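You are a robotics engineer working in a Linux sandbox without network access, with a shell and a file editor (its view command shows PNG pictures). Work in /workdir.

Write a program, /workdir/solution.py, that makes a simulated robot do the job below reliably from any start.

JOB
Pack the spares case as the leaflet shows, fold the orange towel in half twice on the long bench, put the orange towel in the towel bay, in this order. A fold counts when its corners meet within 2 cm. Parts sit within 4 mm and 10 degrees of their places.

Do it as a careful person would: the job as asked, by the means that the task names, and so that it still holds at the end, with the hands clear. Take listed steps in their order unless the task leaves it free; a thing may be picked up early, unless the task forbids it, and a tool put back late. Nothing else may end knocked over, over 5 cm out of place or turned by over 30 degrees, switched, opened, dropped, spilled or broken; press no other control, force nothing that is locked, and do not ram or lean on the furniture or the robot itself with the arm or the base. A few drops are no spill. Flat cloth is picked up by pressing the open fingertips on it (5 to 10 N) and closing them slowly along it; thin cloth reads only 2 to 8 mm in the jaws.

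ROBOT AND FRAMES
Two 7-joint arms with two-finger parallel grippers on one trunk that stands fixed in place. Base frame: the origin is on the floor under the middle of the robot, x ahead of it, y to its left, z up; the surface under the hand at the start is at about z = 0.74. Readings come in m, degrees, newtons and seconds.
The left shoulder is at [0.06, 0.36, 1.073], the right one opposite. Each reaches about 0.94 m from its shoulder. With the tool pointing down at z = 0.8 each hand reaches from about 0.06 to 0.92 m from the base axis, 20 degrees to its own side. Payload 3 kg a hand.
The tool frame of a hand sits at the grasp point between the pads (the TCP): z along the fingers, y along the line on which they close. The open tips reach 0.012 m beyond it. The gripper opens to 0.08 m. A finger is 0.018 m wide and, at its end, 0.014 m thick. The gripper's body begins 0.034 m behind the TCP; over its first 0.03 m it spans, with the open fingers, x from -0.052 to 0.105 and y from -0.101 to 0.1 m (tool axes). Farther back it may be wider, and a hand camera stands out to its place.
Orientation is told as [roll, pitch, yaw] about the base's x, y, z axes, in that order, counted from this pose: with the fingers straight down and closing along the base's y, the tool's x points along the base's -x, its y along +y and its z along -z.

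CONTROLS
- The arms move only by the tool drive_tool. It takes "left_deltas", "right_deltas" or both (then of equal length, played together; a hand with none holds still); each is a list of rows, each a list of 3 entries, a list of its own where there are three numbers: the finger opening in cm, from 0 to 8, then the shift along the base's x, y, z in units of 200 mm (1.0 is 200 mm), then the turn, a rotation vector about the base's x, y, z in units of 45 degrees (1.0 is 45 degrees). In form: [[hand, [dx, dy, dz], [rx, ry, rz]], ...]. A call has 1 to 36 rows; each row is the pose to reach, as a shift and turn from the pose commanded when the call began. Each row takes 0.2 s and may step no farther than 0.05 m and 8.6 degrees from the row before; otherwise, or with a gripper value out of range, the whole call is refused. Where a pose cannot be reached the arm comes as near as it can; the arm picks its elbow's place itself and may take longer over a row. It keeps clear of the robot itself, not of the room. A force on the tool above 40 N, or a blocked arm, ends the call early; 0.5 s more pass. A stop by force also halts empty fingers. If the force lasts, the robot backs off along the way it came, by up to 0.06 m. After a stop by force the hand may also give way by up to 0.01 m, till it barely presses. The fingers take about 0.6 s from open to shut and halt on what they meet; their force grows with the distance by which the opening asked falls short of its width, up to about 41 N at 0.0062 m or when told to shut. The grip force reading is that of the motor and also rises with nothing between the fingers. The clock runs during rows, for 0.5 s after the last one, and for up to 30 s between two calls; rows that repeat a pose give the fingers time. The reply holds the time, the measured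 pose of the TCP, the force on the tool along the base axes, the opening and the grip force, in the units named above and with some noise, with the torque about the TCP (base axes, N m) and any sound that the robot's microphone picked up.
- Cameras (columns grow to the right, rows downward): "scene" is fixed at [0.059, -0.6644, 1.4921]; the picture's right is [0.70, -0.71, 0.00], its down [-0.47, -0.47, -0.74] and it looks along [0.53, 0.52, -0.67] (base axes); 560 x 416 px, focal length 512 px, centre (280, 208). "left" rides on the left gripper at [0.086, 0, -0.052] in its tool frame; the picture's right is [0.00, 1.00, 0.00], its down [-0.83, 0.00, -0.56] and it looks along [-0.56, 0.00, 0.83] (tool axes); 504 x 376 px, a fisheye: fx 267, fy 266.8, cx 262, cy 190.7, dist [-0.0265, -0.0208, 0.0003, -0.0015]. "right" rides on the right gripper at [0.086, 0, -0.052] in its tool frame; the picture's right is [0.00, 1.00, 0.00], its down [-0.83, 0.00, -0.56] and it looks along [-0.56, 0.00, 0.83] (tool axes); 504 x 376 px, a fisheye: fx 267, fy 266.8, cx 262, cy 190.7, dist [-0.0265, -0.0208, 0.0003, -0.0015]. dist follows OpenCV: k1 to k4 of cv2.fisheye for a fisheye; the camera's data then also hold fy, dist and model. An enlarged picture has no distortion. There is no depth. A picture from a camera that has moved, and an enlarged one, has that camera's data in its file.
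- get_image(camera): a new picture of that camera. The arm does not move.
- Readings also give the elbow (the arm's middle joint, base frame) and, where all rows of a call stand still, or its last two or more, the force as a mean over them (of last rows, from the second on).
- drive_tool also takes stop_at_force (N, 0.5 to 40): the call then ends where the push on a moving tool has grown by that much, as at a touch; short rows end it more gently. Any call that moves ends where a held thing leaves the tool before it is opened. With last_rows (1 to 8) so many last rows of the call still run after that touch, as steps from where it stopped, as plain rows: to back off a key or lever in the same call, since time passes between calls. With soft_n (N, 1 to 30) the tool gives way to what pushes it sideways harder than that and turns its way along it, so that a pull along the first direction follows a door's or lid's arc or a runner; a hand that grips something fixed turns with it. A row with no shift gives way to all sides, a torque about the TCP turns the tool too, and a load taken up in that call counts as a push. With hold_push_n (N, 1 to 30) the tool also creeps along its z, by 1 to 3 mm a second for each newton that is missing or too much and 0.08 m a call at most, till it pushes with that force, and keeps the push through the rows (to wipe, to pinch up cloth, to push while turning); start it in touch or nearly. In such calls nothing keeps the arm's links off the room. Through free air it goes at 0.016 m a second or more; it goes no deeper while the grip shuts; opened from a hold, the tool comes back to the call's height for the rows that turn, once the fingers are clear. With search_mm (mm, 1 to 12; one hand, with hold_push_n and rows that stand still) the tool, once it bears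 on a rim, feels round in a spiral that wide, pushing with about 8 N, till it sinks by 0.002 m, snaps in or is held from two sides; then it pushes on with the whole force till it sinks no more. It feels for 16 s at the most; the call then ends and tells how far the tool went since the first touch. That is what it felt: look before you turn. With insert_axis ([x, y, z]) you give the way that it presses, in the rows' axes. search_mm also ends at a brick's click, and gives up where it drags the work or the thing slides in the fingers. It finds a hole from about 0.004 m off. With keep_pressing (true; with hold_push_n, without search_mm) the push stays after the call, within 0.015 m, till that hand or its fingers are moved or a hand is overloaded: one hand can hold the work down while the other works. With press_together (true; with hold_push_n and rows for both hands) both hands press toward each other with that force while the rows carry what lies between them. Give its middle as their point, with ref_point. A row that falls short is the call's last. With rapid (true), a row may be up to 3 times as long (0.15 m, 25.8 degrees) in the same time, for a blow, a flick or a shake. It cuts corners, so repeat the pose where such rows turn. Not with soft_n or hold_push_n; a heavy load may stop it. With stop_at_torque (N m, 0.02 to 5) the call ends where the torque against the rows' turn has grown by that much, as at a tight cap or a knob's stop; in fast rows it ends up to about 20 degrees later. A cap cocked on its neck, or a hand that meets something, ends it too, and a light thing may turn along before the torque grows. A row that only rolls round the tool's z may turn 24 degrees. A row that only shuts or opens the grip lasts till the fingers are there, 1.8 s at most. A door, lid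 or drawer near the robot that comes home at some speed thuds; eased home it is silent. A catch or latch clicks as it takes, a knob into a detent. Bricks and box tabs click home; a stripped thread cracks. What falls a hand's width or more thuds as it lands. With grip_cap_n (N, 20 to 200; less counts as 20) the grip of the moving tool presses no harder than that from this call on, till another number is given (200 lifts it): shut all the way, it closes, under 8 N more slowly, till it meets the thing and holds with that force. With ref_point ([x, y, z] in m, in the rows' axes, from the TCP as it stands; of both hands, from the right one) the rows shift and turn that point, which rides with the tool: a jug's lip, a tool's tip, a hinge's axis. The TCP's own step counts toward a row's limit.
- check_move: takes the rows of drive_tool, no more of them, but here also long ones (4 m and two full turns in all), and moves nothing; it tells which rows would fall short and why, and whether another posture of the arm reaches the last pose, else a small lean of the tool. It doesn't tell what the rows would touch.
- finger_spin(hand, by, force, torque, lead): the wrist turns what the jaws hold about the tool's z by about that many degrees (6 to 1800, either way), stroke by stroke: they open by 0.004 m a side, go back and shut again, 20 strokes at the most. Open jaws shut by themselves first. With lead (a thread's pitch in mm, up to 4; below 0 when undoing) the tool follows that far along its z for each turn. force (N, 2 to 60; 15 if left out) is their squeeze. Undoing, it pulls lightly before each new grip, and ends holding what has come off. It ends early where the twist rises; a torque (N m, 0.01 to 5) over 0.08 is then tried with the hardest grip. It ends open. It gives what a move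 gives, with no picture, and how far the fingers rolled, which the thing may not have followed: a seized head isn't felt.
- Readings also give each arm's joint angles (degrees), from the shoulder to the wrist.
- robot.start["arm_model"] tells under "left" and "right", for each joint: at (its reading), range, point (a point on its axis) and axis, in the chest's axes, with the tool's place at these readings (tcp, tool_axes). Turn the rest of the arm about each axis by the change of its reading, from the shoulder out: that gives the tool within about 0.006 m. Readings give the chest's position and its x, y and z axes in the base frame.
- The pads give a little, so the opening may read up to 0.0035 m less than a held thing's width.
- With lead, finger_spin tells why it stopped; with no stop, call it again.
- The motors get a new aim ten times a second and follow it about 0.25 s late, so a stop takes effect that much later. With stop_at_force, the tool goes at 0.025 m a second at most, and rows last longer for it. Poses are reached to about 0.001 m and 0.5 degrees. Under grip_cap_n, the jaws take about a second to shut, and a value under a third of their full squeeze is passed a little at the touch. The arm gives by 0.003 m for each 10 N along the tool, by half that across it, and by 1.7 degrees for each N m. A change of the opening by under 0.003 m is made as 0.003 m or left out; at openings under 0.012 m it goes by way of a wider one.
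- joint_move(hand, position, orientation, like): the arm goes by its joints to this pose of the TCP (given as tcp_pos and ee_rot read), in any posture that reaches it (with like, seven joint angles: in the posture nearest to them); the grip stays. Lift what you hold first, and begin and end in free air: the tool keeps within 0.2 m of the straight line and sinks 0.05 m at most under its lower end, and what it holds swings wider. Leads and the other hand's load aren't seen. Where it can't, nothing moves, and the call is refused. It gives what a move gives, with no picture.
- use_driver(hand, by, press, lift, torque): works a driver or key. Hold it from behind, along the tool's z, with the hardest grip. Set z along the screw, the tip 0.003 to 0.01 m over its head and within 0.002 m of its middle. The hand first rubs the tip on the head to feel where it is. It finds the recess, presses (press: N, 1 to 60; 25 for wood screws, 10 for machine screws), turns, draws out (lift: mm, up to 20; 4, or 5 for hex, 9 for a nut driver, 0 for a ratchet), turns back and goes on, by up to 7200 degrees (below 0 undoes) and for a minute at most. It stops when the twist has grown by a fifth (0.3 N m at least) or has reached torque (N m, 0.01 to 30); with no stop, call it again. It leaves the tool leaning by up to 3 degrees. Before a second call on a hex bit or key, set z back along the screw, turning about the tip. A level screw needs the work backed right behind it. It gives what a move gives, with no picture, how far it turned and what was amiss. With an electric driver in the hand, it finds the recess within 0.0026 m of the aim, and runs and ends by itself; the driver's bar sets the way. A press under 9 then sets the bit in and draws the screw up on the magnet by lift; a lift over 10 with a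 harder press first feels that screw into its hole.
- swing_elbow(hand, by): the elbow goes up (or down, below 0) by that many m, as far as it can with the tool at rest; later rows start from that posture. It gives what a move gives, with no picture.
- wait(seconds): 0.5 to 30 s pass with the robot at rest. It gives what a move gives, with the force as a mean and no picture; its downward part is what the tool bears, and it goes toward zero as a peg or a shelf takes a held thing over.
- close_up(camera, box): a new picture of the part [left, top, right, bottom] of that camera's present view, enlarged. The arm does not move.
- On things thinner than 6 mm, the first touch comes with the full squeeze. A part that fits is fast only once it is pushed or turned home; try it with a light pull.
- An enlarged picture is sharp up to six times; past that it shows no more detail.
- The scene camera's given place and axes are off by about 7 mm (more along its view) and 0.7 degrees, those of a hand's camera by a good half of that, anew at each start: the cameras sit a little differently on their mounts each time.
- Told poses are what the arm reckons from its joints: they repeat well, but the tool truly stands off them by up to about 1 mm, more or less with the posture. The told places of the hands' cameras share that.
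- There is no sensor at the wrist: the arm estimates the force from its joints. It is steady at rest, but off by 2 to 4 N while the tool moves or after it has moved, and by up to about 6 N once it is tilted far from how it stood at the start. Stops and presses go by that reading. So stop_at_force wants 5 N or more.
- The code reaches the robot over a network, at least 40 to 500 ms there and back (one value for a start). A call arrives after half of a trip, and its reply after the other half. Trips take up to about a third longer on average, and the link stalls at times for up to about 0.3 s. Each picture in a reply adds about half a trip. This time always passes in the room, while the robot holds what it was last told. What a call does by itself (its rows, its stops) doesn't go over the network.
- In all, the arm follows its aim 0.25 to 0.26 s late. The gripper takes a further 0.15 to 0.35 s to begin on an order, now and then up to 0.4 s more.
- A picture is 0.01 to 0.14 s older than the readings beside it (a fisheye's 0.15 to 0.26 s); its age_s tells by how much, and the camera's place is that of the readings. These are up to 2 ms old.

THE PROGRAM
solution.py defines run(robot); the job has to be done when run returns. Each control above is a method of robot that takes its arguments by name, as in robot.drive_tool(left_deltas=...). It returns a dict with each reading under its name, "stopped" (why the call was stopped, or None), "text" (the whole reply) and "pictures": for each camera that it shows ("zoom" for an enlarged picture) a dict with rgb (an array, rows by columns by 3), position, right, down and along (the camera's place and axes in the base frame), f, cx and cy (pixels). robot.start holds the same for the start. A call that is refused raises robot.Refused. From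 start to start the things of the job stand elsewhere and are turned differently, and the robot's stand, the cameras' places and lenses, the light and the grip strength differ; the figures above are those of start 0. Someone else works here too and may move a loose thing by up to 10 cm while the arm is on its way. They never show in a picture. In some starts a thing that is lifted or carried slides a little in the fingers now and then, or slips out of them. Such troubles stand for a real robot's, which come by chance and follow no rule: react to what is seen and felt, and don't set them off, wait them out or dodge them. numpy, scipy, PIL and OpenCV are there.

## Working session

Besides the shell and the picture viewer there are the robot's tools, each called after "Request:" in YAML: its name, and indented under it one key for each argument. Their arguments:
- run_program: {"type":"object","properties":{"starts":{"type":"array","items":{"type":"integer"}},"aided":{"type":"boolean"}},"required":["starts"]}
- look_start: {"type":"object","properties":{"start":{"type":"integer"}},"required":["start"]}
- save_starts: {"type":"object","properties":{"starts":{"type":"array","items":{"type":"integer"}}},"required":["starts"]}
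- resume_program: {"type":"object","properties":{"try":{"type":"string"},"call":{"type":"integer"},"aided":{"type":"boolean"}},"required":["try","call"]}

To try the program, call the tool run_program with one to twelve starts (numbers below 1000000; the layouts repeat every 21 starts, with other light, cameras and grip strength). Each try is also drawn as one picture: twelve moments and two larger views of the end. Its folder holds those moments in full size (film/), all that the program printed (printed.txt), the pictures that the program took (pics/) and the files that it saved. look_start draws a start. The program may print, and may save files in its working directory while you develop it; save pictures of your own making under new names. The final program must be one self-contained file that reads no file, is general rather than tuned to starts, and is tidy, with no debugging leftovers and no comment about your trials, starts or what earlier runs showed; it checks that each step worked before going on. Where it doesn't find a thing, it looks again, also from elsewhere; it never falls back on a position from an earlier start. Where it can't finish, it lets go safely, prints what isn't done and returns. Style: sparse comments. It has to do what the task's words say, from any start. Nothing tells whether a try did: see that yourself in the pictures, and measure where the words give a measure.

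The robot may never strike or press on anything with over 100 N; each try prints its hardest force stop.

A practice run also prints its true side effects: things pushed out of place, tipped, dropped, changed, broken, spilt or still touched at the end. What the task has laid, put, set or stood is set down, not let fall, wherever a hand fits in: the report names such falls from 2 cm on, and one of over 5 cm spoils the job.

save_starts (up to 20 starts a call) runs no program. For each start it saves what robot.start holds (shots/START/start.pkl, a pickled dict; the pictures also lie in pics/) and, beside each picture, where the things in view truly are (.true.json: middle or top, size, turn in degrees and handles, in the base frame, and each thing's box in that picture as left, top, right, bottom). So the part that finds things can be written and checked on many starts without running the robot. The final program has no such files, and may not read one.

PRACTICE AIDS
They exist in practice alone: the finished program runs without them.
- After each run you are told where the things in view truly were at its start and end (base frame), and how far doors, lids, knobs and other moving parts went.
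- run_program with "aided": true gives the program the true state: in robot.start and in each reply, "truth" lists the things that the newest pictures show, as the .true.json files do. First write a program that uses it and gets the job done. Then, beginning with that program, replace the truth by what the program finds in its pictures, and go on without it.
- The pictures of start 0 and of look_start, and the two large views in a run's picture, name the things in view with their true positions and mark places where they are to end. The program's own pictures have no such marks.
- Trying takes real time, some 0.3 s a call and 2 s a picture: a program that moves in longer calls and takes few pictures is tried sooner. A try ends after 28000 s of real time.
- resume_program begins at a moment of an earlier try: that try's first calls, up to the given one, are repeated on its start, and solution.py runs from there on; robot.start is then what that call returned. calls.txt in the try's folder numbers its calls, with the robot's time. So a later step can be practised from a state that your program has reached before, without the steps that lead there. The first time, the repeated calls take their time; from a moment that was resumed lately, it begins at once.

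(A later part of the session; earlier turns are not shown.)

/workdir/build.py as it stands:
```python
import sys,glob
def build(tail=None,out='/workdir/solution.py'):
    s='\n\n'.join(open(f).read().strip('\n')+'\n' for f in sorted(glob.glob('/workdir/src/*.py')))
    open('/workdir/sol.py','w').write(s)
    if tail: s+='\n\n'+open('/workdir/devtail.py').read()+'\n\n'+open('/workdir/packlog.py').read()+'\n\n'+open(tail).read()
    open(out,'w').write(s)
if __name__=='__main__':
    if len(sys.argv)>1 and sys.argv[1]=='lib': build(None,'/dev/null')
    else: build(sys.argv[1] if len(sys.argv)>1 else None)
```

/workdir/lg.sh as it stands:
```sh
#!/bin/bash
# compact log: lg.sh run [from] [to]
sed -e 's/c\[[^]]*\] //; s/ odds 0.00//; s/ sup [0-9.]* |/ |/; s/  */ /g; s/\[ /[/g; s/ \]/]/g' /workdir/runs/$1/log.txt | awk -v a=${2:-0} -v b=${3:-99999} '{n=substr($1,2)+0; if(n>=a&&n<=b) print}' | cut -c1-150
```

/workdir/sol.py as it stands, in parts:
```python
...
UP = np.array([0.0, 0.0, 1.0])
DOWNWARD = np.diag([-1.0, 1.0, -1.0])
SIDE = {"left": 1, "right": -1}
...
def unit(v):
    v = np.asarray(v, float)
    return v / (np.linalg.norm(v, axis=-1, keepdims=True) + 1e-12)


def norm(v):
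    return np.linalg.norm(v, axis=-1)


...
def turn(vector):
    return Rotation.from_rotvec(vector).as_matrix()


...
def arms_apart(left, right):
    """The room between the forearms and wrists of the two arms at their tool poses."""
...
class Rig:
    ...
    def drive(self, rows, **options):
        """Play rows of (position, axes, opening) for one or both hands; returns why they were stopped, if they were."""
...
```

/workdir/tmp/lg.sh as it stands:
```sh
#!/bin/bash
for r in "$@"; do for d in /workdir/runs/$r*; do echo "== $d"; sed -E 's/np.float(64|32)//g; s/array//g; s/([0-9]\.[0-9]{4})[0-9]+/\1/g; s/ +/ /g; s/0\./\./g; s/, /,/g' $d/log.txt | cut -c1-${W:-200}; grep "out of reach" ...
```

```bash
cd /workdir && cat devtail.py packlog.py exp_full.py; cat src/30_site.py
```

```text
import pickle, time, sys
class Spy:
    """dev: logs calls, keeps truth, pickles views"""
    def __init__(s,r):
        s.r=r; s.start=r.start; s.Refused=r.Refused; s.T={}; s.n=0; s.upd(r.start)
        if not all(h in (r.start.get('pictures') or {}) for h in SIDE):
            got=[s.upd(r.get_image(camera=h)) for h in SIDE]; s.n=3; s.start={**r.wait(seconds=.5),'pictures':{**got[0]['pictures'],**got[1]['pictures']}}
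    def upd(s,r):
        s.time=r.get('time_s',getattr(s,'time',0))
        for t in r.get('truth') or []: s.T[t['name']]=t
        return r
    def __getattr__(s,name):
        def f(**kw):
            r=s.upd(getattr(s.r,name)(**kw)); s.n+=1
            if name=='drive_tool':
                o={k:v for k,v in kw.items() if 'deltas' not in k}
                print(s.n,r['time_s'],round(time.time()-T0),[(h[0],len(kw[h+'_deltas']),r[h+'_tcp_pos'],r[h+'_ee_rot'],r[h+'_wrist_force'],r[h+'_opening'],r[h+'_grip_force'],r[h+'_joint angles']) for h in SIDE if h+'_deltas' in kw],o,r['stopped'] or '',[l for l in r['text'].split('\n') if 'sound' in l or 'short' in l or 'heard' in l] or '',file=CALLS,flush=True)
            return r
        return f
CALLS=open('drive.txt','w'); LOG=open('log.txt','w'); VIEWS=open('views.pkl','wb'); SPY=[None]; T0=time.time()
def log(*a):
    with np.printoptions(precision=4 if "PREC" not in globals() else PREC,suppress=True,linewidth=200): print('[%d]'%SPY[0].n,*a,file=LOG,flush=True)
def spy(robot):
    SPY[0]=Spy(robot); return SPY[0]
_look=Rig.look
def _look2(self,hand,centre=None,radius=None,*a,**k):
    v=_look(self,hand,centre,radius,*a,**k); d=dict(v.data); d['rgb']=cv2.imencode('.jpg',v.rgb,[1,97,cv2.IMWRITE_JPEG_SAMPLING_FACTOR,cv2.IMWRITE_JPEG_SAMPLING_FACTOR_444])[1]
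    v.n=SPY[0].n
    pickle.dump(dict(n=v.n,data=d,hand=hand,tool=v.tool,opening=v.opening,mount=self.mount[hand].copy(),centre=centre,radius=radius,truth=dict(SPY[0].T),by=sys._getframe(1).f_code.co_name),VIEWS); VIEWS.flush()
    return v
Rig.look=_look2
import re
def _tr(shape):
    t=[t for n,t in SPY[0].T.items() if n.endswith(shape.name)]
    return t[0] if t else None
def _d(part):
    if not part: return None
    t=_tr(part.shape); s='%s c%s tilt %.1f'%(part.shape.name,np.round(part.centre,4),part.tilt())
    if hasattr(part,'score'): s+=' sc %.2f con %.2f m %.2f odds %.2f'%(part.score,part.contour,part.match,part.rest.odds)
    s+=' sup %.2f'%part.support
    if t: s+=' | err %s ttilt %s'%(np.round((part.centre-t['centre'])*1000,1),t['tilt'])
    return s
def _wrap(owner,name,after,before=None):
    f=getattr(owner,name) if owner else globals()[name]
    def g(*a,**k):
        if before: before(*a,**k)
        try: r=f(*a,**k)
        except Trouble as e:
            log('TROUBLE in',name,':',e); raise
        if after: after(r,*a,**k)
        return r
    setattr(owner,name,g) if owner else globals().__setitem__(name,g)
PARTS=open('parts.pkl','wb')
def _keep(kind,part,views):
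    if part: pickle.dump((kind,part.shape.name,part.centre,part.axes,[v.n for v in views]),PARTS); PARTS.flush()
_wrap(None,'settle',lambda r,p,rest,views,reaches: (log('  confirm',_d(r)),_keep('confirm',r,views)) if len(reaches)==4 else None)
_wrap(None,'find_part',lambda r,sh,site,views,*a: (log('  find',sh.name,_d(r)),_keep('find',r,views)))
_wrap(None,'fit_held',lambda r,p,v,k: log('  held None') if not r else (log('  held',_d(r),'shift(tool)',np.round((r.centre-p.centre)@v.tool[1]*1000,1),'swing %.1f'%angle(r.axis,p.axis),'con %.2f'%contour(r,[v])[0]),_keep('held',r,[v])))
def _slab(r,slab,*a,**k):
    t=SPY[0].T.get('yellow spares case')
    if slab.half[0]==CASE_HALF[0]: log('  case sup %.2f'%r[1],'shift',np.round((r[0].world(FOAM_MIDDLE)-slab.world(FOAM_MIDDLE))[:2]*1000,1),'%.2f'%(r[0].yaw-slab.yaw),t and np.round((r[0].centre-t['centre'])[:2]*1000,1))
_wrap(None,'snap_slab',_slab)
def _mv(m,site,terrain,part,*a):
    if not m: return log('PLAN none',_d(part))
    log('PLAN t=%.0f'%SPY[0].time,part.shape.name,m.hand,'cost %.2f'%m.cost,'hold',np.round(m.hold.p[0]*1000+[0,0,part.shape.height*500]),'pitch %.0f'%(angle(m.hold.R[0][:,2],-UP)*np.sign(m.hold.R[0][2,0])),'w %.1f'%(m.hold.width[0]*1000),'case' if m.goals.in_case else 'bench',np.round(m.pose[0],3),np.round(m.goal[0],3))
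_wrap(None,'plan_move',_mv)
_wrap(Packer,'lower',lambda r,s,h,*a,**k: (r or s.rig.now['stopped']) and log('  lower left %.1f'%(r*1000),s.rig.now[h+'_wrist_force'],(s.rig.now['stopped'] or '')[:70]))
_wrap(Packer,'pick',lambda r,s,p,t,m: log('  picked' if r else '  not picked','%.1f'%(s.rig.opening(m.hand)*1000)))
_wrap(Packer,'place',lambda r,s,*a: log('  placed',_d(r)))
_wrap(Packer,'search',None,lambda s,sh: log('SEARCH',sh.name))
_wrap(Packer,'pack',lambda r,s,sh: log('PACKED' if sh in s.packed else 'FAILED',sh.name,'t=%.0f'%SPY[0].time))
_wrap(Packer,'feel_in',lambda r,s,h,pose: log('  FEEL left %.1f'%(r*1000),np.round((s.rig.pose(h)[0]-pose[0])*1000,1),s.rig.now[h+'_wrist_force'],s.rig.now['stopped'],[l for l in s.rig.now['text'].split('\n') if not re.match(r'(left|right|time|chest)[_ ]',l)]))
_wrap(Packer,'inspect',lambda r,s: (log('INSPECTED',[x.name for x in s.unpacked()],'t=%.0f'%SPY[0].time),verdict()),lambda s: log('INSPECT'))
_wrap(None,'orient',lambda r,p,v: r is not p and log('  FLIPPED',p.shape.name))
def _tc():
    t=SPY[0].T.get('orange towel')
    if not t: return ''
    C=np.array(t['own_corners']); D=np.sort(norm(C[:,None,:2]-C[:,:2])[np.triu_indices(4,1)])*1000
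    return 'TRUE d %s z %s'%(np.round(D).astype(int),np.round((C[:,2]-BENCH)*1000).astype(int))
def _lk(c,s,layers=1):
    q,stray=c.quad(); log('LOOK',layers,'t=%.0f'%SPY[0].time,np.round(c.centre[:2],3),'sides',np.round(norm(q-np.roll(q,1,0))*1000).astype(int),'stray %.0f'%(stray*1000),_tc())
_wrap(Towel,'look',_lk)
_wrap(Towel,'pinch',lambda r,s,poses,*a,**k: log('  pinch',r,[(h[0],np.round(poses[h][0][:2],3).tolist(),s.rig.opening(h)) for h in poses]))
for _n in ('lay','fold_once','fold_again','is_strip','spread_by_edge','spread_by_tip','in_bay','put_away','stow'): _wrap(Towel,_n,lambda r,*a,_n=_n: log(' ',_n,r))
_wrap(Towel,'gap',lambda r,s,c: log('  gap %.1f'%(r*1000),np.round(np.array(s.top_corner(c)[3:])*1000,1) if r<1 else ''))
_wrap(Towel,'fold_twice',lambda r,s: log('FOLDED' if r else 'FOLD FAILED','t=%.0f'%SPY[0].time))
def verdict():
    T=SPY[0].T; t=T.get('yellow spares case')
    if not t: return
    c=Slab(t['centre'],t['yaw'],CASE_HALF); out=[]
    for sh in SHAPES:
        p=_tr(sh)
        if p: out.append('%s %.1f/%d'%(sh.name.split()[0][:4]+sh.name.split()[-1][:2],norm(c.local(np.array(p['centre']))-at(sh.pocket,FLOOR+sh.height/2))*1000,p['tilt']))
    log('END',*out)
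_run=run
LIMIT=1700
_get=Spy.__getattr__
def _limited(s,name):
    if s.__dict__.get('time',0)>LIMIT: raise SystemExit('dev limit')
    return _get(s,name)
Spy.__getattr__=_limited
def run(robot):
    robot=spy(robot)
    try: _run(robot)
    finally: verdict(); log('END towel',_tc(),'t',robot.time,'real',time.time()-T0)
# ---------------------------------------------------------------- the bench and what stands on it

BENCH_HALF, BOARD_HALF, CASE_HALF, LEAFLET_HALF = (0.95, 0.399), (0.08, 0.155), (0.098, 0.176), (0.21, 0.095)
BOARD_TOP, FLOOR, FOAM, RIM = BENCH + 0.008, BENCH + 0.005, BENCH + 0.017, BENCH + 0.03
BAY, FOAM_MIDDLE = np.array([0, 0.082, FLOOR]), np.array([0, -0.091, 0])


class Slab:
    """A rectangle on the bench; its own frame keeps the base frame's heights."""

    def __init__(self, centre, yaw, half):
        self.centre, self.yaw, self.half = at(centre, 0), yaw, np.array(half)
        self.axes = spin(yaw)

    def world(self, points):
        return np.asarray(points) @ self.axes.T + self.centre

    def local(self, points):
        return (points - self.centre) @ self.axes

    def distance(self, points):
        d = np.abs(self.local(points)[..., :2]) - self.half
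        return norm(np.maximum(d, 0)) + np.minimum(d.max(-1), 0)

    def corners(self, z):
        return self.world(box_corners([*-self.half, z], [*self.half, z]))

    def border(self, z, spacing=0.008):
        return self.world(rounded_box(*self.half, 0.002, spacing)[0] + z * UP)


class Site:
    """Where things are. The case's y points to its towel bay, the bench's and the leaflet's away from the robot."""

    def __init__(self, bench, board, case, leaflet, wood):
        self.bench, self.board, self.case, self.leaflet, self.wood = bench, board, case, leaflet, wood
        self.parts = {}
        self.towel = np.zeros((0, 3))

    def seat(self, shape):
        """A shape in its pocket."""
        return Part(shape, self.case.world(at(shape.pocket, FLOOR + shape.height / 2)), self.case.axes)

    def leaflet_face(self):
        return self.leaflet.world([[x, -0.095 + 0.134 * t, BENCH + 0.265 * t]
                                   for x in np.linspace(-0.21, 0.21, 22) for t in np.linspace(0, 1, 16)])

    def leaflet_hull(self):
        return self.leaflet.world([[x, y, z] for x in (-0.225, 0.225)
                                   for y, z in ((-0.105, BENCH), (0.11, BENCH), (0.04, BENCH + 0.28))])

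    def obstacles(self, without=None):
        divider = [[x, -0.009, RIM] for x in np.arange(-0.09, 0.1, 0.008)]
        points = [self.case.border(RIM), self.case.border(RIM - 0.012), self.case.world(divider)]
        if self.leaflet:
            points.append(self.leaflet_face())
        return np.concatenate(points + [part.skin() for shape, part in self.parts.items() if shape is not without])

    def room(self, points):
        """The distance to the nearest thing that stands on the bench, or to its edge."""
        slabs = [slab.distance(points) for slab in (self.board, self.case, self.leaflet) if slab]
        return np.min(slabs + [-self.bench.distance(points)], axis=0)

    def spots(self, spacing=0.015):
        """A grid of free points on the bench in front of the robot."""
        grid = np.array([[x, y, BENCH] for x in np.arange(0.3, 0.85, spacing) for y in np.arange(-0.4, 0.3, spacing)])
        return grid[self.room(grid) > 0.03]
```

```bash
cd /workdir && python3 -c "
import pickle
s=pickle.load(open('shots/0/start.pkl','rb'))
import json
print(json.dumps(s['arm_model'])[:3000])
"; sed -n 25,45p runs/058_start8/drive.txt | cut -c1-260; ./lg.sh 058_start8 30 60
```

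```text
{"left": {"at": [13.06, 18.13, 5.44, 96.91, -1.78, 65.16, 18.88], "range": [[-164.0, 164.0], [-99.0, 99.0], [-164.0, 164.0], [6.0, 174.0], [-164.0, 164.0], [-33.0, 179.0], [-209.0, 119.0]], "point": [[0.06, 0.36, 0.0], [0.06, 0.36, 0.0], [0.1558, 0.3378, 0.3003], [0.2301, 0.3125, 0.2748], [0.593, 0.1903, 0.1875], [0.593, 0.1903, 0.1875], [0.6759, 0.1616, 0.0803]], "axis": [[0.0, 0.0, -1.0], [0.226, 0.9741, 0.0], [-0.3031, 0.0703, -0.9504], [0.3127, 0.9494, -0.0295], [-0.8572, 0.2954, 0.4219], [0.3253, 0.9456, -0.0013], [0.0024, 0.0005, 1.0]], "slides": [false, false, false, false, false, false, false], "tcp": [0.6757, 0.1616, -0.0197], "tool_axes": [[-1.0, 0.0017, 0.0024], [0.0017, 1.0, -0.0005], [-0.0024, -0.0005, -1.0]]}, "right": {"at": [12.45, -9.3, 5.73, 133.92, 0.92, 55.42, 17.64], "range": [[-164.0, 164.0], [-99.0, 99.0], [-164.0, 164.0], [6.0, 174.0], [-164.0, 164.0], [-33.0, 179.0], [-209.0, 119.0]], "point": [[0.06, -0.36, 0.0], [0.06, -0.36, 0.0], [0.0101, -0.371, 0.3118], [0.0874, -0.3455, 0.3251], [0.433, -0.2351, 0.1746], [0.433, -0.2351, 0.1746], [0.5168, -0.2088, 0.0675]], "axis": [[0.0, 0.0, 1.0], [-0.2156, 0.9765, 0.0], [-0.1579, -0.0349, 0.9868], [-0.3108, 0.9503, -0.0162], [0.7846, 0.2469, -0.5687], [-0.3021, 0.9533, -0.0029], [-0.0004, -0.0032, -1.0]], "slides": [false, false, false, false, false, false, false], "tcp": [0.5168, -0.2091, -0.0325], "tool_axes": [[-1.0, 0.0009, 0.0004], [0.0009, 1.0, -0.0032], [-0.0004, -0.0032, -1.0]]}}
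48 97.9 195 [('r', 27, [0.5673, -0.4359, 0.8496], [7.5, 31.7, -120.2], [2.5, -1.5, -0.2], 0.04, 0.0, [-103.4, 87.6, 76.1, 136.2, -89.4, 47.1, -208.6])] {}  ['right hand out of reach, approached as far as the arm can: row 2 (row 2: joint 7 at its end (1 is at t
49 99.6 197 [('r', 4, [0.5671, -0.4357, 0.9293], [7.5, 31.7, -120.2], [1.9, -1.3, -1.4], 0.04, 0.0, [-105.3, 83.8, 86.6, 138.3, -79.4, 51.6, -208.6])] {}  
50 101.0 199 [('r', 17, [0.5647, -0.4378, 0.9312], [8.4, 31.0, -118.2], [3.2, -0.5, -0.4], 0.04, 0.0, [-106.0, 98.7, 90.3, 138.1, -87.5, 65.7, -209.0])] {}  ['right hand out of reach, approached as far as the arm can: row 2 (row 2: joint 2, 7 at its end (1 is 
51 102.1 201 [('r', 1, [0.5649, -0.4377, 0.9316], [8.4, 30.9, -118.2], [2.5, -1.7, -0.7], 0.04, 0.0, [-106.0, 98.7, 90.3, 138.1, -87.5, 65.7, -209.0])] {}  
52 103.2 203 [('r', 16, [0.5649, -0.4377, 0.9316], [9.0, 30.8, -117.9], [2.2, -1.1, -1.2], 0.04, 0.0, [-106.1, 98.6, 90.3, 138.3, -88.0, 65.5, -208.9])] {}  ['right hand out of reach, approached as far as the arm can: row 1 (row 1: joint 2, 7 at its end (1 is 
54 114.1 220 [('l', 18, [0.4923, 0.1273, 0.9982], [-0.5, 9.5, -120.2], [0.7, 0.4, 0.9], 0.08, 0.1, [43.2, -4.0, -12.3, 134.6, -13.3, 50.7, -80.5])] {}  
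56 118.3 228 [('l', 14, [0.4108, 0.1138, 0.9981], [-1.9, 9.3, -31.3], [0.0, 2.7, 2.5], 0.08, 0.1, [39.5, -10.0, -5.2, 139.7, 1.7, 59.4, 2.3])] {}  
58 122.4 236 [('l', 13, [0.4217, 0.0246, 0.9983], [1.6, 9.6, 45.9], [-0.1, 0.7, 0.8], 0.08, 0.1, [38.0, -2.8, 2.2, 133.0, 12.0, 52.6, 78.4])] {}  
60 128.2 248 [('l', 14, [0.3998, 0.6308, 1.0493], [-0.3, 0.0, 0.0], [0.9, 0.1, 0.9], 0.08, 0.1, [16.8, -29.5, -51.9, 140.2, -25.8, 61.8, -18.2])] {}  
61 132.6 254 [('r', 17, [0.4597, 0.0736, 0.8403], [-0.3, 0.2, 119.7], [0.0, 0.1, -0.3], 0.04, 0.0, [34.4, 27.5, 12.9, 118.7, -10.8, 34.6, -64.9])] {}  
63 137.4 263 [('r', 16, [0.4595, 0.0738, 0.7798], [0.3, -0.2, 120.1], [0.9, -0.5, -0.6], 0.04, 0.1, [36.4, 35.3, 10.3, 116.8, -11.7, 29.1, -65.0])] {'stop_at_force': 8}  
64 139.1 267 [('r', 2, [0.4595, 0.0738, 0.78], [0.3, -0.2, 120.1], [0.8, -0.4, -0.4], 0.0305, 27.6, [36.4, 35.3, 10.4, 116.8, -11.7, 29.1, -65.0])] {}  
65 140.6 271 [('r', 3, [0.4591, 0.0735, 0.8362], [0.3, -0.2, 120.1], [0.4, -0.1, -0.7], 0.0305, 27.8, [34.6, 28.1, 12.6, 118.4, -9.8, 34.8, -66.2])] {}  
66 144.2 281 [('r', 13, [0.6339, -0.4685, 0.8574], [0.2, -0.1, 120.7], [-0.6, -0.4, -0.9], 0.0305, 28.3, [-13.4, 24.2, 2.7, 119.9, -1.9, 36.1, -130.1])] {}  
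67 148.4 291 [('r', 16, [0.6341, -0.4681, 0.7959], [0.2, -0.2, 121.1], [-0.5, -1.3, 0.4], 0.0305, 28.0, [-11.9, 31.9, 1.2, 118.7, -1.3, 29.6, -130.9])] {'stop_at_force': 8}  
70 151.8 302 [('r', 8, [0.6373, -0.4672, 0.7878], [-0.3, 0.3, 121.5], [-1.5, -0.2, 0.6], 0.0305, 28.4, [-11.9, 33.2, 1.3, 118.3, -1.6, 28.1, -131.0])] {'stop_at_force': 6} stopped in row 6 (right hand): the force on the tool changed by as much as was asked; th
71 153.5 306 [('r', 6, [0.6374, -0.4672, 0.7876], [-0.2, -0.2, 121.0], [-1.2, -0.9, -0.7], 0.0305, 27.5, [-12.2, 33.3, 1.6, 118.0, -1.2, 28.7, -130.8])] {'stop_at_force': 6} stopped in row 4 (right hand): the force on the tool changed by as much as was asked; 
72 157.0 316 [('r', 3, [0.6368, -0.4671, 0.7769], [0.3, 0.0, 121.1], [0.6, -1.5, -0.8], 0.0305, 28.2, [-11.8, 34.7, 1.2, 117.6, -2.0, 27.9, -130.1])] {'hold_push_n': 6, 'search_mm': 4, 'insert_axis': [0, 0, -1]} stopped in row 3 (right hand): it sank and bears
73 158.4 319 [('r', 2, [0.6368, -0.467, 0.7769], [0.3, 0.0, 121.1], [0.5, -1.6, -0.5], 0.0365, 0.0, [-11.8, 34.7, 1.2, 117.6, -2.0, 27.9, -130.1])] {}  
74 160.1 321 [('r', 4, [0.6364, -0.4665, 0.842], [0.3, 0.1, 121.1], [-0.1, -0.4, -1.4], 0.0365, 0.0, [-12.4, 26.4, 2.0, 119.3, -2.0, 34.6, -130.1])] {}  
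76 165.2 330 [('r', 13, [0.5715, 0.0455, 0.839], [-0.2, -17.4, 85.1], [1.9, -2.1, -0.4], 0.0475, 0.1, [23.9, 33.7, 13.9, 112.5, 13.9, 23.7, -62.5])] {}  
[33] case sup 0.64 shift [-0.8 2.1] 0.79 [-0.5 0.9]
[33] PLAN t=59 line spool right cost 1.03 hold [0. 0. 34.] pitch 35 w 41.0 case [0.702 0.189 0.783] [0.575 -0.469 0.787]
[36] confirm line spool tilt 0.1 sc 1.11 con 0.75 m 0.90 | err [-1.6 0.6 0.] ttilt 0
[38] picked 41.0
[42] held line spool tilt 0.5 | err [-1.2 0.1 1.3] ttilt 0 shift(tool) [1.4 -1.1 -1.1] swing 0.3 con 0.80
[43] case sup 0.47 shift [-1. -0.2] 0.03 [-1.4 0.7]
[46] placed line spool tilt 0.0 | err [-1.2 0.6 0.] ttilt 0
[47] confirm line spool tilt 0.1 sc 1.19 con 0.79 m 0.90 odds 0.05 | err [-1.8 -0.4 0.2] ttilt 0
[47] PACKED line spool t=95
[47] PLAN t=95 seal pot right cost 0.00 hold [0. 0. 32.] pitch 0 w 30.8 case [0.46 0.074 0.781] [0.634 -0.468 0.777]
[48] TROUBLE in pick : a move was cut short (out of reach)
[49] SEARCH seal pot
[59] find seal pot seal pot tilt 0.1 sc 1.04 con 0.80 m 0.60 | err [-0. 0.6 0.3] ttilt 0
[59] confirm grease pot tilt 17.5 sc 1.04 con 0.77 m 0.82 odds -0.06 | err [0.1 0.5 -0.2] ttilt 17
[59] confirm defog bottle tilt 0.2 sc 1.04 con 0.77 m 0.68 | err [0.3 0.3 0.3] ttilt 0
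[59] confirm valve insert tilt 0.0 sc 1.10 con 0.89 m 0.53 | err [-0. 1.1 0.5] ttilt 0
[59] confirm torch battery tilt 0.1 sc 1.07 con 0.84 m 0.58 | err [1. 1.3 0.7] ttilt 0
[59] confirm valve stopper tilt 0.1 sc 1.04 con 0.70 m 0.85 | err [0.7 1.1 -0.1] ttilt 0
[59] confirm inflator nipple tilt 0.1 sc 0.57 con 0.47 m 0.25 | err [0.8 1. 0.9] ttilt 0
[59] PLAN t=122 seal pot right cost 0.00 hold [0. 0. 32.] pitch 0 w 30.8 case [0.46 0.074 0.78] [0.634 -0.468 0.777]
```

```bash
cd /workdir && cat src/55_packing.py
```

```text
# ---------------------------------------------------------------- packing the case

class Packer:
    """Takes the parts to their pockets, by way of the bench where one move will not do."""

    def __init__(self, rig, site):
        self.rig, self.site = rig, site
        self.packed, self.shunned, self.doubted = set(), [], []
        self.last_seen, self.case_known = {}, False

    # Keeping track of the parts and the case

    def note(self, shape, part):
        site = self.site
        self.packed.discard(shape)
        if not part:
            self.last_seen[shape] = site.parts.pop(shape).centre if shape in site.parts else self.last_seen.get(shape)
            return
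        seat = site.seat(shape)
        askew = 0 if shape.round else 90 - abs(90 - angle(part.axes[:, 0], seat.axes[:, 0]))
        if norm(part.centre - seat.centre) < 0.005 and max(part.tilt(), askew) < 7:
            self.packed.add(shape)
        site.parts[shape] = part

    def update(self, views, middle, reach):
        """Check the known parts against some pictures, and seek the others in them."""
        for view in views:
            weigh(view, self.site)
        for a, b in itertools.combinations(self.doubted, 2):
            if a.shape is b.shape and norm(a.centre - b.centre) < 0.015:
                explain(a, views)
        for shape in sorted(SHAPES, key=lambda shape: (shape not in self.packed, MATERIALS.index(shape.key))):
            part = self.site.parts.get(shape)
            if part and shape not in self.packed and sum(view.sees(view.project(part.skin())).all() for view in views) > 1:
                part = confirm(part, self.site, views)
                self.note(shape, part)
            if not part:
                part = find_part(shape, self.site, views, middle, reach)
                self.note(shape, part)
            if part:
                explain(part, views)

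    def survey(self):
        rig, site = self.rig, self.site
        middle = at(site.board.centre, BENCH + 0.02) + 0.04 * site.bench.axes[:, 0]
        views = circle(rig, "left", middle, 0.4, [middle + k * 0.11 * site.board.axes[:, 1] for k in (-1, 1)], 0.2)
        site.board, _ = snap_slab(site.board, views, rectangle(BOARD_HALF, BOARD_TOP), [0.008, 0.004, 0.002, 0.0015],
                                  mount=rig.mount["left"])
        self.update(views, site.board.centre, 0.36)

    def survey_case(self):
        """Find the case's exact place; returns the pictures of it."""
        rig, site = self.rig, self.site
        for attempt in range(3):
            if attempt:
                rig.park(*SIDE)
                self.move_case(look_round(rig, lambda mosaic: find_case(mosaic, site.bench)))
            middle = at(site.case.world(FOAM_MIDDLE), FOAM)
            views = circle(rig, "right", middle, 0.3, [middle], 0.13)
            mount = rig.mount["right"].copy()
            case, support = fit_case(site.case, [masked(view, site.parts.values()) for view in views], self.unpacked(), 0.03,
                                     None if self.packed else mount)
            if support > 0.35:
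                rig.mount["right"], self.case_known = mount, True
                self.move_case(case)
                return views
        raise Trouble("the case is not in sight")

    def unpacked(self):
        return [shape for shape in SHAPES if shape not in self.packed]

    def move_case(self, case):
        old, self.site.case = self.site.case, case
        for shape, part in self.site.parts.items():
            if old.distance(part.centre) < 0:
                self.site.parts[shape] = part.carried((old.centre, old.axes), (case.centre, case.axes))

    def search(self, shape):
        """Look where a part was last seen, then farther and farther from there."""
        site = self.site
        last = self.last_seen.get(shape)
        last = at(site.board.centre if last is None else last, BENCH + 0.02)
        places = [at(site.bench.world([x, y, 0]), BENCH + 0.02) for x in np.arange(-0.82, 0.2, 0.25) for y in (-0.29, -0.05)]
        for place in [last] + sorted(places, key=lambda place: norm(place - last)):
            hand = "left" if place[1] > 0 else "right"
            if norm((place - SHOULDER[hand])[:2]) < 0.9:
                self.update(circle(self.rig, hand, place, 0.33, [place], 0.17), place, 0.24)
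            if shape in site.parts:
                return
        self.doubted.clear()
        raise Trouble(f"the {shape.name} is not in sight")

    def glance(self, hand, part):
        """Look closely at a part and note where it is now."""
        shape = part.shape
        view = self.rig.look(hand, part.centre, shape.height / 2 + 0.025)
        weigh(view, self.site)
        view = masked(view, self.site.parts.values(), part)
        found = confirm(part, self.site, [view]) or find_part(shape, self.site, [view], part.centre, 0.05)
        if found:
            found = orient(found, view)
        else:
            self.doubted.append(part)
        self.note(shape, found)
        return found

    def examine(self, part, ways):
        """Glance at a part along the easiest of some ways."""
        eyes = part.centre + 0.24 * unit(ways)
        hand, eye = min(itertools.product(SIDE, eyes), key=lambda option: viewpoint(*option, part.centre, 0)[1])
        self.rig.park(OTHER[hand])
        self.rig.face(hand, eye, part.centre)
        return self.glance(hand, part)

    def inspect(self):
        """Look at all the pockets again, and closely at those in doubt."""
        site, views = self.site, self.survey_case()
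        for view in views:
            weigh(view, site)
        for shape in [shape for shape in SHAPES if shape in self.packed]:
            seat = site.seat(shape)
            self.note(shape, confirm(seat, site, [masked(view, site.parts.values(), seat) for view in views]))
            for yaw in (180, 90, 270):
                if shape not in self.packed:
                    self.examine(seat, [UP + 0.4 * bearing(yaw + by) for by in (0, -40, 40)])

    # Moving

    def travel(self, hand, terrain, pose, lift, load=np.zeros((0, 3)), grip=None):
        """Cross over all that is on the bench, no higher than need be, and stop at least some way above a pose."""
        rig, bench, start, routes = self.rig, self.site.bench, self.rig.pose(hand), []
        points = np.r_[terrain.SKIN + 0.06 * terrain.WAYS, load]
        (middle,), (turned,) = route(hand, start, pose, [0.5])
        for pull in (0, 0.1, 0.2):
            stops = [start, (middle - pull * bench.axes[:, 1], turned), pose]
            p, R = (np.concatenate(stack) for stack in zip(*[route(hand, *leg, np.linspace(0, 1, 20))
                                                            for leg in zip(stops, stops[1:])]))
            height = 0.025 - terrain.headroom(points @ R.transpose(0, 2, 1) + p[:, None] * [1, 1, 0])[:, 1].min()
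            routes.append((height + pull * (0.4 if bench.distance(stops[1][0]) < -0.1 else 9), height, stops))
        _, height, (start, middle, end) = min(routes, key=lambda option: option[0])
        hover = max(pose[0][2] + lift, TALLEST - (points @ pose[1][2]).min())
        if start[0][2] < height - 0.01:
            self.rise(hand, height - start[0][2])
            if len(load):
                self.check_grip(hand)
        stops = [(at(middle[0], max(height, (start[0][2] + hover) / 2)), middle[1]), (at(end[0], max(height, hover)), end[1])]
        stops += [(at(end[0], hover), end[1])] * int(height > hover + 0.02)
        rig.go({hand: stops}, grip=grip, rest=1)

    def lower(self, hand, pose, above=0.0, force=8):
        """Go over a pose, at least some way above it, and gently down; returns how far short the hand was held up."""
        rig, (p, R) = self.rig, pose
        for _ in range(2):
            start = rig.pose(hand)
            top = max(start[0][2] - p[2], above)
            over = at(start[0], p[2] + top), start[1]
            count = int(rows_needed(hand, over, (p + top * UP, R))) + 1
            poses = [over, *zip(*route(hand, over, (p + top * UP, R), np.arange(1, count + 1) / count))]
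            heights = np.r_[np.arange(top - 0.005, 0.008, -0.005), np.arange(min(top, 0.008) - 0.002, 0, -0.002), 0]
            poses += [(p + height * UP, R) for height in heights]
            if not rig.drive({hand: [(*stop, rig.asked[hand]) for stop in poses]}, stop_at_force=force):
                return 0.0
            above = 0.0
        return rig.pose(hand)[0][2] - p[2]

    def feel_in(self, hand, pose):
        """Feel round the rim of a pocket till the part sinks; returns how far short of its pose the hand stays."""
        self.rig.set_grip([hand], [0] * 3, hold_push_n=6, search_mm=4, insert_axis=[0, 0, -1])
        return self.rig.pose(hand)[0][2] - pose[0][2]

    def rise(self, hand, by):
        p, R = self.rig.pose(hand)
        self.rig.move(hand, (p + min(by, 0.012) * UP, R), (p + by * UP, R), rest=1)

    def holding(self, hand):
        return self.rig.asked[hand] == 0 and self.rig.opening(hand) > 0.003

    def check_grip(self, hand):
        if not self.holding(hand):
            raise Trouble("the part has slipped out")

    def pick(self, part, terrain, move):
        """Returns the gripped part in the tool's frame, or None if it is not where it was thought to be."""
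        rig, hand, shape = self.rig, move.hand, part.shape
        rig.park(OTHER[hand])
        self.travel(hand, terrain, move.pose, 0.06, grip=move.girth + 2 * PLAY)
        found = self.glance(hand, part)
        if not found or shape in self.packed or norm(found.centre - part.centre) > 0.006 or angle(found.axis, part.axis) > 12:
            return None
        change = turn(swing(part.axis, found.axis)) if shape.round else found.axes @ part.axes.T
        move.pose = found.centre + change @ (move.pose[0] - part.centre), change @ move.pose[1]
        if self.lower(hand, move.pose) > 0.003:
            raise Trouble("something is in the way")
        rig.set_grip([hand], [0, 0])
        if not (0.5 * move.width if shape.soft else move.width - 0.005) < rig.opening(hand) < move.girth + 0.004:
            self.doubted.append(found)
            raise Trouble("the part is not gripped")
        p, R = rig.pose(hand)
        return Part(shape, (found.centre - p) @ R * [1, 0, 1], move.hold.R[0].T)

    def measure(self, move, held):
        """Look at the part in the hand and at the case below it; returns the part in the tool's frame."""
        rig, site, hand, shape = self.rig, self.site, move.hand, held.shape
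        self.check_grip(hand)
        pose = rig.pose(hand)
        expected = held.carried(ORIGIN, pose)
        view = masked(rig.look(hand, expected.centre, shape.height / 2 + 0.018), site.parts.values(), expected)
        part = fit_held(expected, view, min((rig.opening(hand) + 0.0012) / move.width, 1) if shape.soft else 1)
        if not move.goals.in_case:
            change = turn(swing(expected.axis, part.axis)) if part and angle(expected.axis, part.axis) > 8 else np.eye(3)
            return expected.carried(pose, (pose[0], change @ pose[1])).carried(pose, ORIGIN)
        part = part or expected
        view = masked(rig.look(hand, at(site.seat(shape).centre, FOAM), 0.075), [part, *site.parts.values()])
        case, support = snap_slab(site.case, [view], foam_edges(self.unpacked()), [0.003, 0.002, 0.0015], yellowness, firm=True)
        self.case_known = support > 0.22
        if not self.case_known:
            raise Trouble("the case has moved")
        self.move_case(case)
        return part.carried(pose, ORIGIN)

    def aim(self, move, terrain, held):
        """The pose in which to let go of a part, given how it sits in the hand."""
        goals = pocket_goals(self.site, held.shape) if move.goals.in_case else move.goals
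        hold = Holds(held.local(np.zeros((1, 3))), held.axes.T[None], move.hold.width, move.hold.girth, 0)
        p, R = (stack[0] for stack in hold.poses(goals.centres, goals.axes))
        cost = goals.costs(move.hand, terrain, hold, lenient=True)[0]
        cost += 0.02 * angle(R[..., 0], move.goal[1][:, 0]) + 10 * norm((p - move.goal[0])[:, :2])
        if cost.min() > move.cost + 2.5:
            raise Trouble("the part has slid too far in the fingers")
        return p[cost.argmin()], R[cost.argmin()]

    def place(self, held, terrain, move):
        """Carry a gripped part to its goal; returns it as let go."""
        rig, hand, into_case = self.rig, move.hand, move.goals.in_case

        def gap():
            return (FOAM if into_case else BENCH) + 0.006 - held.carried(ORIGIN, move.goal).bottom()

        self.travel(hand, terrain, move.goal, 0.03, held.skin())
        for _ in range(3):
            self.check_grip(hand)
            self.lower(hand, (move.goal[0] + gap() * UP, move.goal[1]))
            held = self.measure(move, held)
            p, R = move.goal = self.aim(move, terrain, held)
            if into_case:
                if self.lower(hand, move.goal, gap() - 0.002, 6) < 0.003 or self.feel_in(hand, move.goal) < 0.003:
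                    break
            elif self.lower(hand, (p - 0.003 * UP, R), gap(), 6) < 0.014:
                break
        else:
            self.case_known = not into_case
            raise Trouble("the part does not go down")
        self.check_grip(hand)
        part = held.carried(ORIGIN, rig.pose(hand))
        rig.set_grip([hand], [move.girth + 2 * move.goals.play] * 2)
        self.rise(hand, 0.065)
        return self.site.seat(part.shape) if into_case else part.moved(np.r_[0, 0, BENCH - part.bottom(), 0, 0, 0])

    def give_up(self, shape, terrain, move):
        """Put a part that is still in the hand back where it came from, and forget where it is."""
        rig, hand = self.rig, move.hand
        if self.holding(hand) and rig.miss(hand, *move.pose) > 0.005:
            try:
                self.travel(hand, terrain, move.pose, 0.03, box_corners([-0.02] * 3, [0.02, 0.02, 0.06]))
            except Trouble:
                move.pose = at(rig.pose(hand)[0], BENCH + TIP), rig.pose(hand)[1]
            if self.holding(hand):
                self.lower(hand, move.pose, force=6)
        self.note(shape, None)
        if rig.asked[hand] == 0:
            self.last_seen[shape] = rig.pose(hand)[0]
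            rig.set_grip([hand], [move.girth + 2 * PLAY] * 2)
        self.rise(hand, 0.08)
        self.shunned.append(move.pose)

    def transfer(self, part):
        shape, terrain = part.shape, Terrain(self.site, part.shape)
        move = plan_move(self.site, terrain, part, self.shunned)
        if not move:
            self.doubted.append(part)
            return self.note(shape, None)
        try:
            held = self.pick(part, terrain, move)
            if held:
                del self.site.parts[shape]
                part = self.site.parts[shape] = self.place(held, terrain, move)
                if move.goals.in_case:
                    self.glance(move.hand, part)
        except Trouble:
            self.give_up(shape, terrain, move)

    def pack(self, shape):
        for _ in range(10):
            if not self.case_known:
                self.survey_case()
            if shape not in self.site.parts:
                self.search(shape)
            if shape in self.packed:
                return
            part = self.site.parts[shape]
            if shape.key in TWO_FACED and 50 < part.tilt() < 130:
                part = self.examine(part, [UP + end * part.axis for end in (1, -1)])
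            if part:
                self.transfer(part)

    def pack_all(self):
        """Go through the leaflet's steps, then again for whatever a last look finds amiss; returns what is left."""
        for _ in range(3):
            for shape in self.unpacked():
                try:
                    self.pack(shape)
                except Trouble as trouble:
                    print(f"Passing over a part for now: {trouble}.")
                    self.rig.park(*SIDE)
            self.inspect()
            if not self.unpacked():
                break
        return self.unpacked()
```

```bash
cd /workdir && python3 build.py lib >/dev/null; cat > tmp/k1.py <<'E'
import sys,re,pickle,glob; sys.path.insert(0,'/workdir')
from sol import *
M=pickle.load(open('/workdir/shots/0/start.pkl','rb'))['arm_model']
def fk(hand,q):
    m=M[hand]; P=np.array(m['point']+[m['tcp']],float); A=np.array(m['axis'],float); R=np.array(m['tool_axes'],float).T
    for i in range(7):
        T=turn(np.radians(q[i]-m['at'][i])*unit(A[i])); P[i+1:]=(P[i+1:]-P[i])@T.T+P[i]; A[i+1:]=A[i+1:]@T.T; R=T@R
    return P+[0,0,1.073],R
def segs(hand,q):
    P,R=fk(hand,q); t=np.linspace(0,1,15)[:,None]; p=P[7]; z=R[:,2]
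    return dict(up=P[0]+t*(P[3]-P[0]),fore=P[3]+t*(P[4]-P[3]),wr=P[4]+t*(p-.207*z-P[4]),tool=p-(.1+.17*t)*z)
def swivel(hand,q):
    P,R=fk(hand,q); line=unit(P[4]-P[0]); across=unit(np.cross(UP,line)); over=np.cross(line,across); e=P[3]-P[0]
    return SIDE[hand]*np.degrees(np.arctan2(e@across,e@over))
def rows(run):
    for l in open(run+'/drive.txt'):
        hs=re.findall(r"\('([lr])', (\d+), (\[[^\]]*\]), (\[[^\]]*\]), \[[^\]]*\], [-0-9.]+, [-0-9.]+, (\[[^\]]*\])\)",l)
        yield l.split()[0],{dict(l='left',r='right')[h]:(np.array(eval(p)),Rotation.from_euler('xyz',eval(r),degrees=True).as_matrix()@DOWNWARD,eval(j)) for h,k,p,r,j in hs},l
if __name__=='__main__':
  out=[]
  for run in sys.argv[1:]:
    for n,H,l in rows(run):
        if len(H)==2:
            a,b=(segs(h,H[h][2]) for h in SIDE)
            d={(i,j):norm(a[i][:,None]-b[j]).min() for i in a for j in b}
            k=sorted(d,key=d.get)[:2]
            meet='meet' in l
            if meet or d[k[0]]<.17: print(run[-10:],n,'MEET' if meet else '    ',[(x,round(d[x],3)) for x in k].__repr__().replace('np.float64','').replace("'",''),'apart %.3f'%arms_apart(H['left'][:2],H['right'][:2]),'swivel',[round(swivel(h,H[h][2])) for h in SIDE])
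E
python3 tmp/k1.py runs/058_start10 runs/058_start1 runs/058_start8 | cut -c1-170; grep -n joint_move runs/058_start*/calls.txt | head -20; sed -n 50,55p runs/058_start8/calls.txt | cut -c1-200
```

```text
58_start10 306 MEET [((tool, fore), (0.155)), ((wr, fore), (0.161))] apart 0.079 swivel [-5, -15]
58_start10 307 MEET [((tool, fore), (0.164)), ((wr, fore), (0.165))] apart 0.076 swivel [13, -11]
58_start10 308 MEET [((tool, fore), (0.175)), ((wr, fore), (0.176))] apart 0.093 swivel [13, -14]
58_start10 335      [((tool, tool), (0.148)), ((wr, tool), (0.175))] apart 0.048 swivel [11, 2]
58_start10 338      [((tool, tool), (0.147)), ((wr, tool), (0.174))] apart 0.048 swivel [12, 0]
58_start10 339      [((tool, tool), (0.145)), ((wr, tool), (0.172))] apart 0.047 swivel [12, 1]
58_start10 340      [((tool, tool), (0.163)), ((tool, wr), (0.203))] apart 0.070 swivel [15, 2]
58_start10 341      [((tool, tool), (0.154)), ((wr, tool), (0.187))] apart 0.057 swivel [11, 7]
58_start10 342      [((tool, tool), (0.154)), ((wr, tool), (0.188))] apart 0.058 swivel [11, 7]
58_start10 343      [((tool, tool), (0.155)), ((tool, wr), (0.188))] apart 0.058 swivel [8, -1]
58_start10 373 MEET [((tool, fore), (0.139)), ((wr, fore), (0.152))] apart 0.007 swivel [7, 9]
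58_start10 384 MEET [((tool, fore), (0.159)), ((wr, fore), (0.169))] apart 0.075 swivel [1, -9]
58_start10 393      [((tool, tool), (0.131)), ((wr, tool), (0.16))] apart 0.033 swivel [23, 6]
58_start10 396      [((tool, tool), (0.126)), ((wr, tool), (0.155))] apart 0.028 swivel [23, 7]
58_start10 397      [((tool, tool), (0.126)), ((wr, tool), (0.153))] apart 0.027 swivel [23, 7]
58_start10 398      [((tool, tool), (0.13)), ((tool, wr), (0.16))] apart 0.031 swivel [-4, -11]
58_start10 399      [((tool, tool), (0.134)), ((wr, tool), (0.168))] apart 0.037 swivel [22, 8]
58_start10 400      [((tool, tool), (0.135)), ((wr, tool), (0.169))] apart 0.038 swivel [22, 8]
58_start10 401      [((tool, tool), (0.134)), ((wr, tool), (0.168))] apart 0.038 swivel [22, 6]
58_start10 409 MEET [((tool, tool), (0.145)), ((tool, wr), (0.154))] apart 0.037 swivel [40, 1]
58_start10 473 MEET [((tool, fore), (0.154)), ((wr, fore), (0.16))] apart 0.074 swivel [10, -12]
58_start10 474 MEET [((tool, fore), (0.163)), ((wr, fore), (0.167))] apart 0.069 swivel [10, -7]
58_start10 475 MEET [((tool, fore), (0.177)), ((wr, fore), (0.179))] apart 0.089 swivel [10, -10]
58_start10 498 MEET [((tool, tool), (0.18)), ((tool, wr), (0.191))] apart 0.081 swivel [7, -25]
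58_start10 523      [((tool, tool), (0.102)), ((tool, wr), (0.113))] apart -0.004 swivel [36, 5]
58_start10 526      [((tool, tool), (0.104)), ((tool, wr), (0.115))] apart -0.002 swivel [36, 5]
58_start10 527      [((tool, tool), (0.103)), ((tool, wr), (0.113))] apart -0.004 swivel [35, 5]
58_start10 540 MEET [((wr, tool), (0.178)), ((wr, wr), (0.179))] apart 0.011 swivel [83, 3]
58_start10 549      [((tool, tool), (0.155)), ((wr, wr), (0.155))] apart 0.045 swivel [-1, 3]
58_start10 552      [((tool, tool), (0.153)), ((tool, wr), (0.153))] apart 0.043 swivel [-1, 3]
58_start10 553      [((tool, tool), (0.151)), ((tool, wr), (0.151))] apart 0.041 swivel [-1, 3]
58_start10 554      [((tool, tool), (0.168)), ((tool, wr), (0.184))] apart 0.064 swivel [20, 5]
58_start10 555      [((tool, tool), (0.154)), ((wr, wr), (0.154))] apart 0.045 swivel [18, 2]
58_start10 556      [((tool, tool), (0.152)), ((wr, wr), (0.153))] apart 0.043 swivel [18, 2]
58_start10 557      [((tool, tool), (0.155)), ((wr, tool), (0.155))] apart 0.045 swivel [15, 0]
58_start10 587 MEET [((tool, fore), (0.139)), ((wr, fore), (0.152))] apart 0.005 swivel [9, 9]
58_start10 598      [((tool, tool), (0.139)), ((tool, wr), (0.167))] apart 0.041 swivel [82, -16]
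58_start10 615      [((tool, fore), (0.166)), ((wr, fore), (0.172))] apart 0.028 swivel [3, 13]
058_start1 293      [((tool, fore), (0.151)), ((wr, fore), (0.16))] apart 0.098 swivel [0, -18]
058_start1 296      [((tool, fore), (0.142)), ((wr, fore), (0.153))] apart 0.097 swivel [1, -21]
058_start1 297      [((tool, fore), (0.145)), ((wr, fore), (0.155))] apart 0.098 swivel [1, -21]
058_start1 326 MEET [((tool, tool), (0.141)), ((tool, wr), (0.177))] apart 0.048 swivel [22, -17]
058_start1 336      [((tool, tool), (0.131)), ((tool, wr), (0.171))] apart 0.038 swivel [12, 15]
058_start1 339      [((tool, tool), (0.13)), ((tool, wr), (0.17))] apart 0.037 swivel [16, 16]
058_start1 340      [((tool, tool), (0.13)), ((tool, wr), (0.17))] apart 0.036 swivel [12, 15]
058_start1 341      [((tool, tool), (0.131)), ((tool, wr), (0.172))] apart 0.038 swivel [11, 11]
058_start1 342      [((tool, tool), (0.132)), ((tool, wr), (0.172))] apart 0.038 swivel [11, 11]
058_start1 343      [((tool, tool), (0.133)), ((wr, tool), (0.173))] apart 0.039 swivel [9, 7]
058_start8 446 MEET [((tool, tool), (0.177)), ((tool, wr), (0.191))] apart 0.078 swivel [-16, -3]
058_start8 454      [((tool, tool), (0.159)), ((tool, wr), (0.179))] apart 0.060 swivel [-7, 6]
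058_start8 457      [((tool, tool), (0.157)), ((tool, wr), (0.176))] apart 0.058 swivel [-6, 6]
058_start8 458      [((tool, tool), (0.156)), ((tool, wr), (0.175))] apart 0.057 swivel [-6, 6]
058_start8 459      [((tool, tool), (0.158)), ((tool, wr), (0.186))] apart 0.059 swivel [0, -10]
058_start8 460      [((tool, tool), (0.165)), ((tool, wr), (0.199))] apart 0.069 swivel [4, 8]
058_start8 461      [((tool, tool), (0.167)), ((tool, wr), (0.2))] apart 0.071 swivel [4, 8]
058_start8 462      [((tool, tool), (0.165)), ((wr, tool), (0.197))] apart 0.068 swivel [3, 6]
058_start8 520      [((tool, tool), (0.133)), ((tool, wr), (0.173))] apart 0.040 swivel [3, 65]
058_start8 523      [((tool, tool), (0.134)), ((tool, wr), (0.174))] apart 0.040 swivel [9, 63]
058_start8 524      [((tool, tool), (0.133)), ((tool, wr), (0.173))] apart 0.039 swivel [4, 63]
058_start8 525      [((tool, tool), (0.134)), ((tool, wr), (0.175))] apart 0.041 swivel [4, 59]
058_start8 526      [((tool, tool), (0.136)), ((tool, wr), (0.176))] apart 0.042 swivel [4, 58]
058_start8 527      [((tool, tool), (0.136)), ((wr, tool), (0.176))] apart 0.044 swivel [2, 59]
058_start8 603      [((tool, tool), (0.164)), ((wr, tool), (0.192))] apart 0.049 swivel [73, -1]
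058_start8 606      [((tool, tool), (0.162)), ((tool, wr), (0.189))] apart 0.047 swivel [79, -7]
058_start8 607      [((tool, tool), (0.162)), ((tool, wr), (0.19))] apart 0.048 swivel [79, -3]
058_start8 608      [((tool, tool), (0.163)), ((tool, wr), (0.191))] apart 0.064 swivel [67, 4]
058_start8 621      [((fore, tool), (0.168)), ((fore, wr), (0.173))] apart 0.028 swivel [18, -3]
058_start8 624      [((fore, tool), (0.169)), ((fore, wr), (0.174))] apart 0.030 swivel [18, -3]
058_start8 625      [((fore, tool), (0.168)), ((fore, wr), (0.174))] apart 0.030 swivel [18, -2]
runs/058_start1/calls.txt:142:142 302.5 s joint_move
runs/058_start1/calls.txt:168:168 361.4 s joint_move
runs/058_start1/calls.txt:199:199 423.8 s joint_move
runs/058_start1/calls.txt:328:328 709.1 s joint_move
runs/058_start1/calls.txt:329:329 714.4 s joint_move
runs/058_start1/calls.txt:393:393 853.2 s joint_move
runs/058_start10/calls.txt:101:101 204.2 s joint_move
runs/058_start10/calls.txt:131:131 265.7 s joint_move
runs/058_start10/calls.txt:145:145 301.2 s joint_move
runs/058_start10/calls.txt:319:319 719.1 s joint_move
runs/058_start10/calls.txt:328:328 755.0 s joint_move
runs/058_start10/calls.txt:386:386 943.4 s joint_move
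runs/058_start10/calls.txt:411:411 1019.8 s joint_move
runs/058_start10/calls.txt:500:500 1283.7 s joint_move
runs/058_start10/calls.txt:533:533 1392.3 s joint_move
runs/058_start10/calls.txt:542:542 1417.0 s joint_move
runs/058_start10/calls.txt:600:600 1579.1 s joint_move
runs/058_start10/calls.txt:601:601 1584.7 s joint_move
runs/058_start8/calls.txt:53:53 109.6 s joint_move
runs/058_start8/calls.txt:225:225 508.4 s joint_move
50 101.0 s drive_tool
51 102.1 s drive_tool
52 103.2 s drive_tool
53 109.6 s joint_move
54 114.1 s drive_tool
55 114.5 s close_up
```

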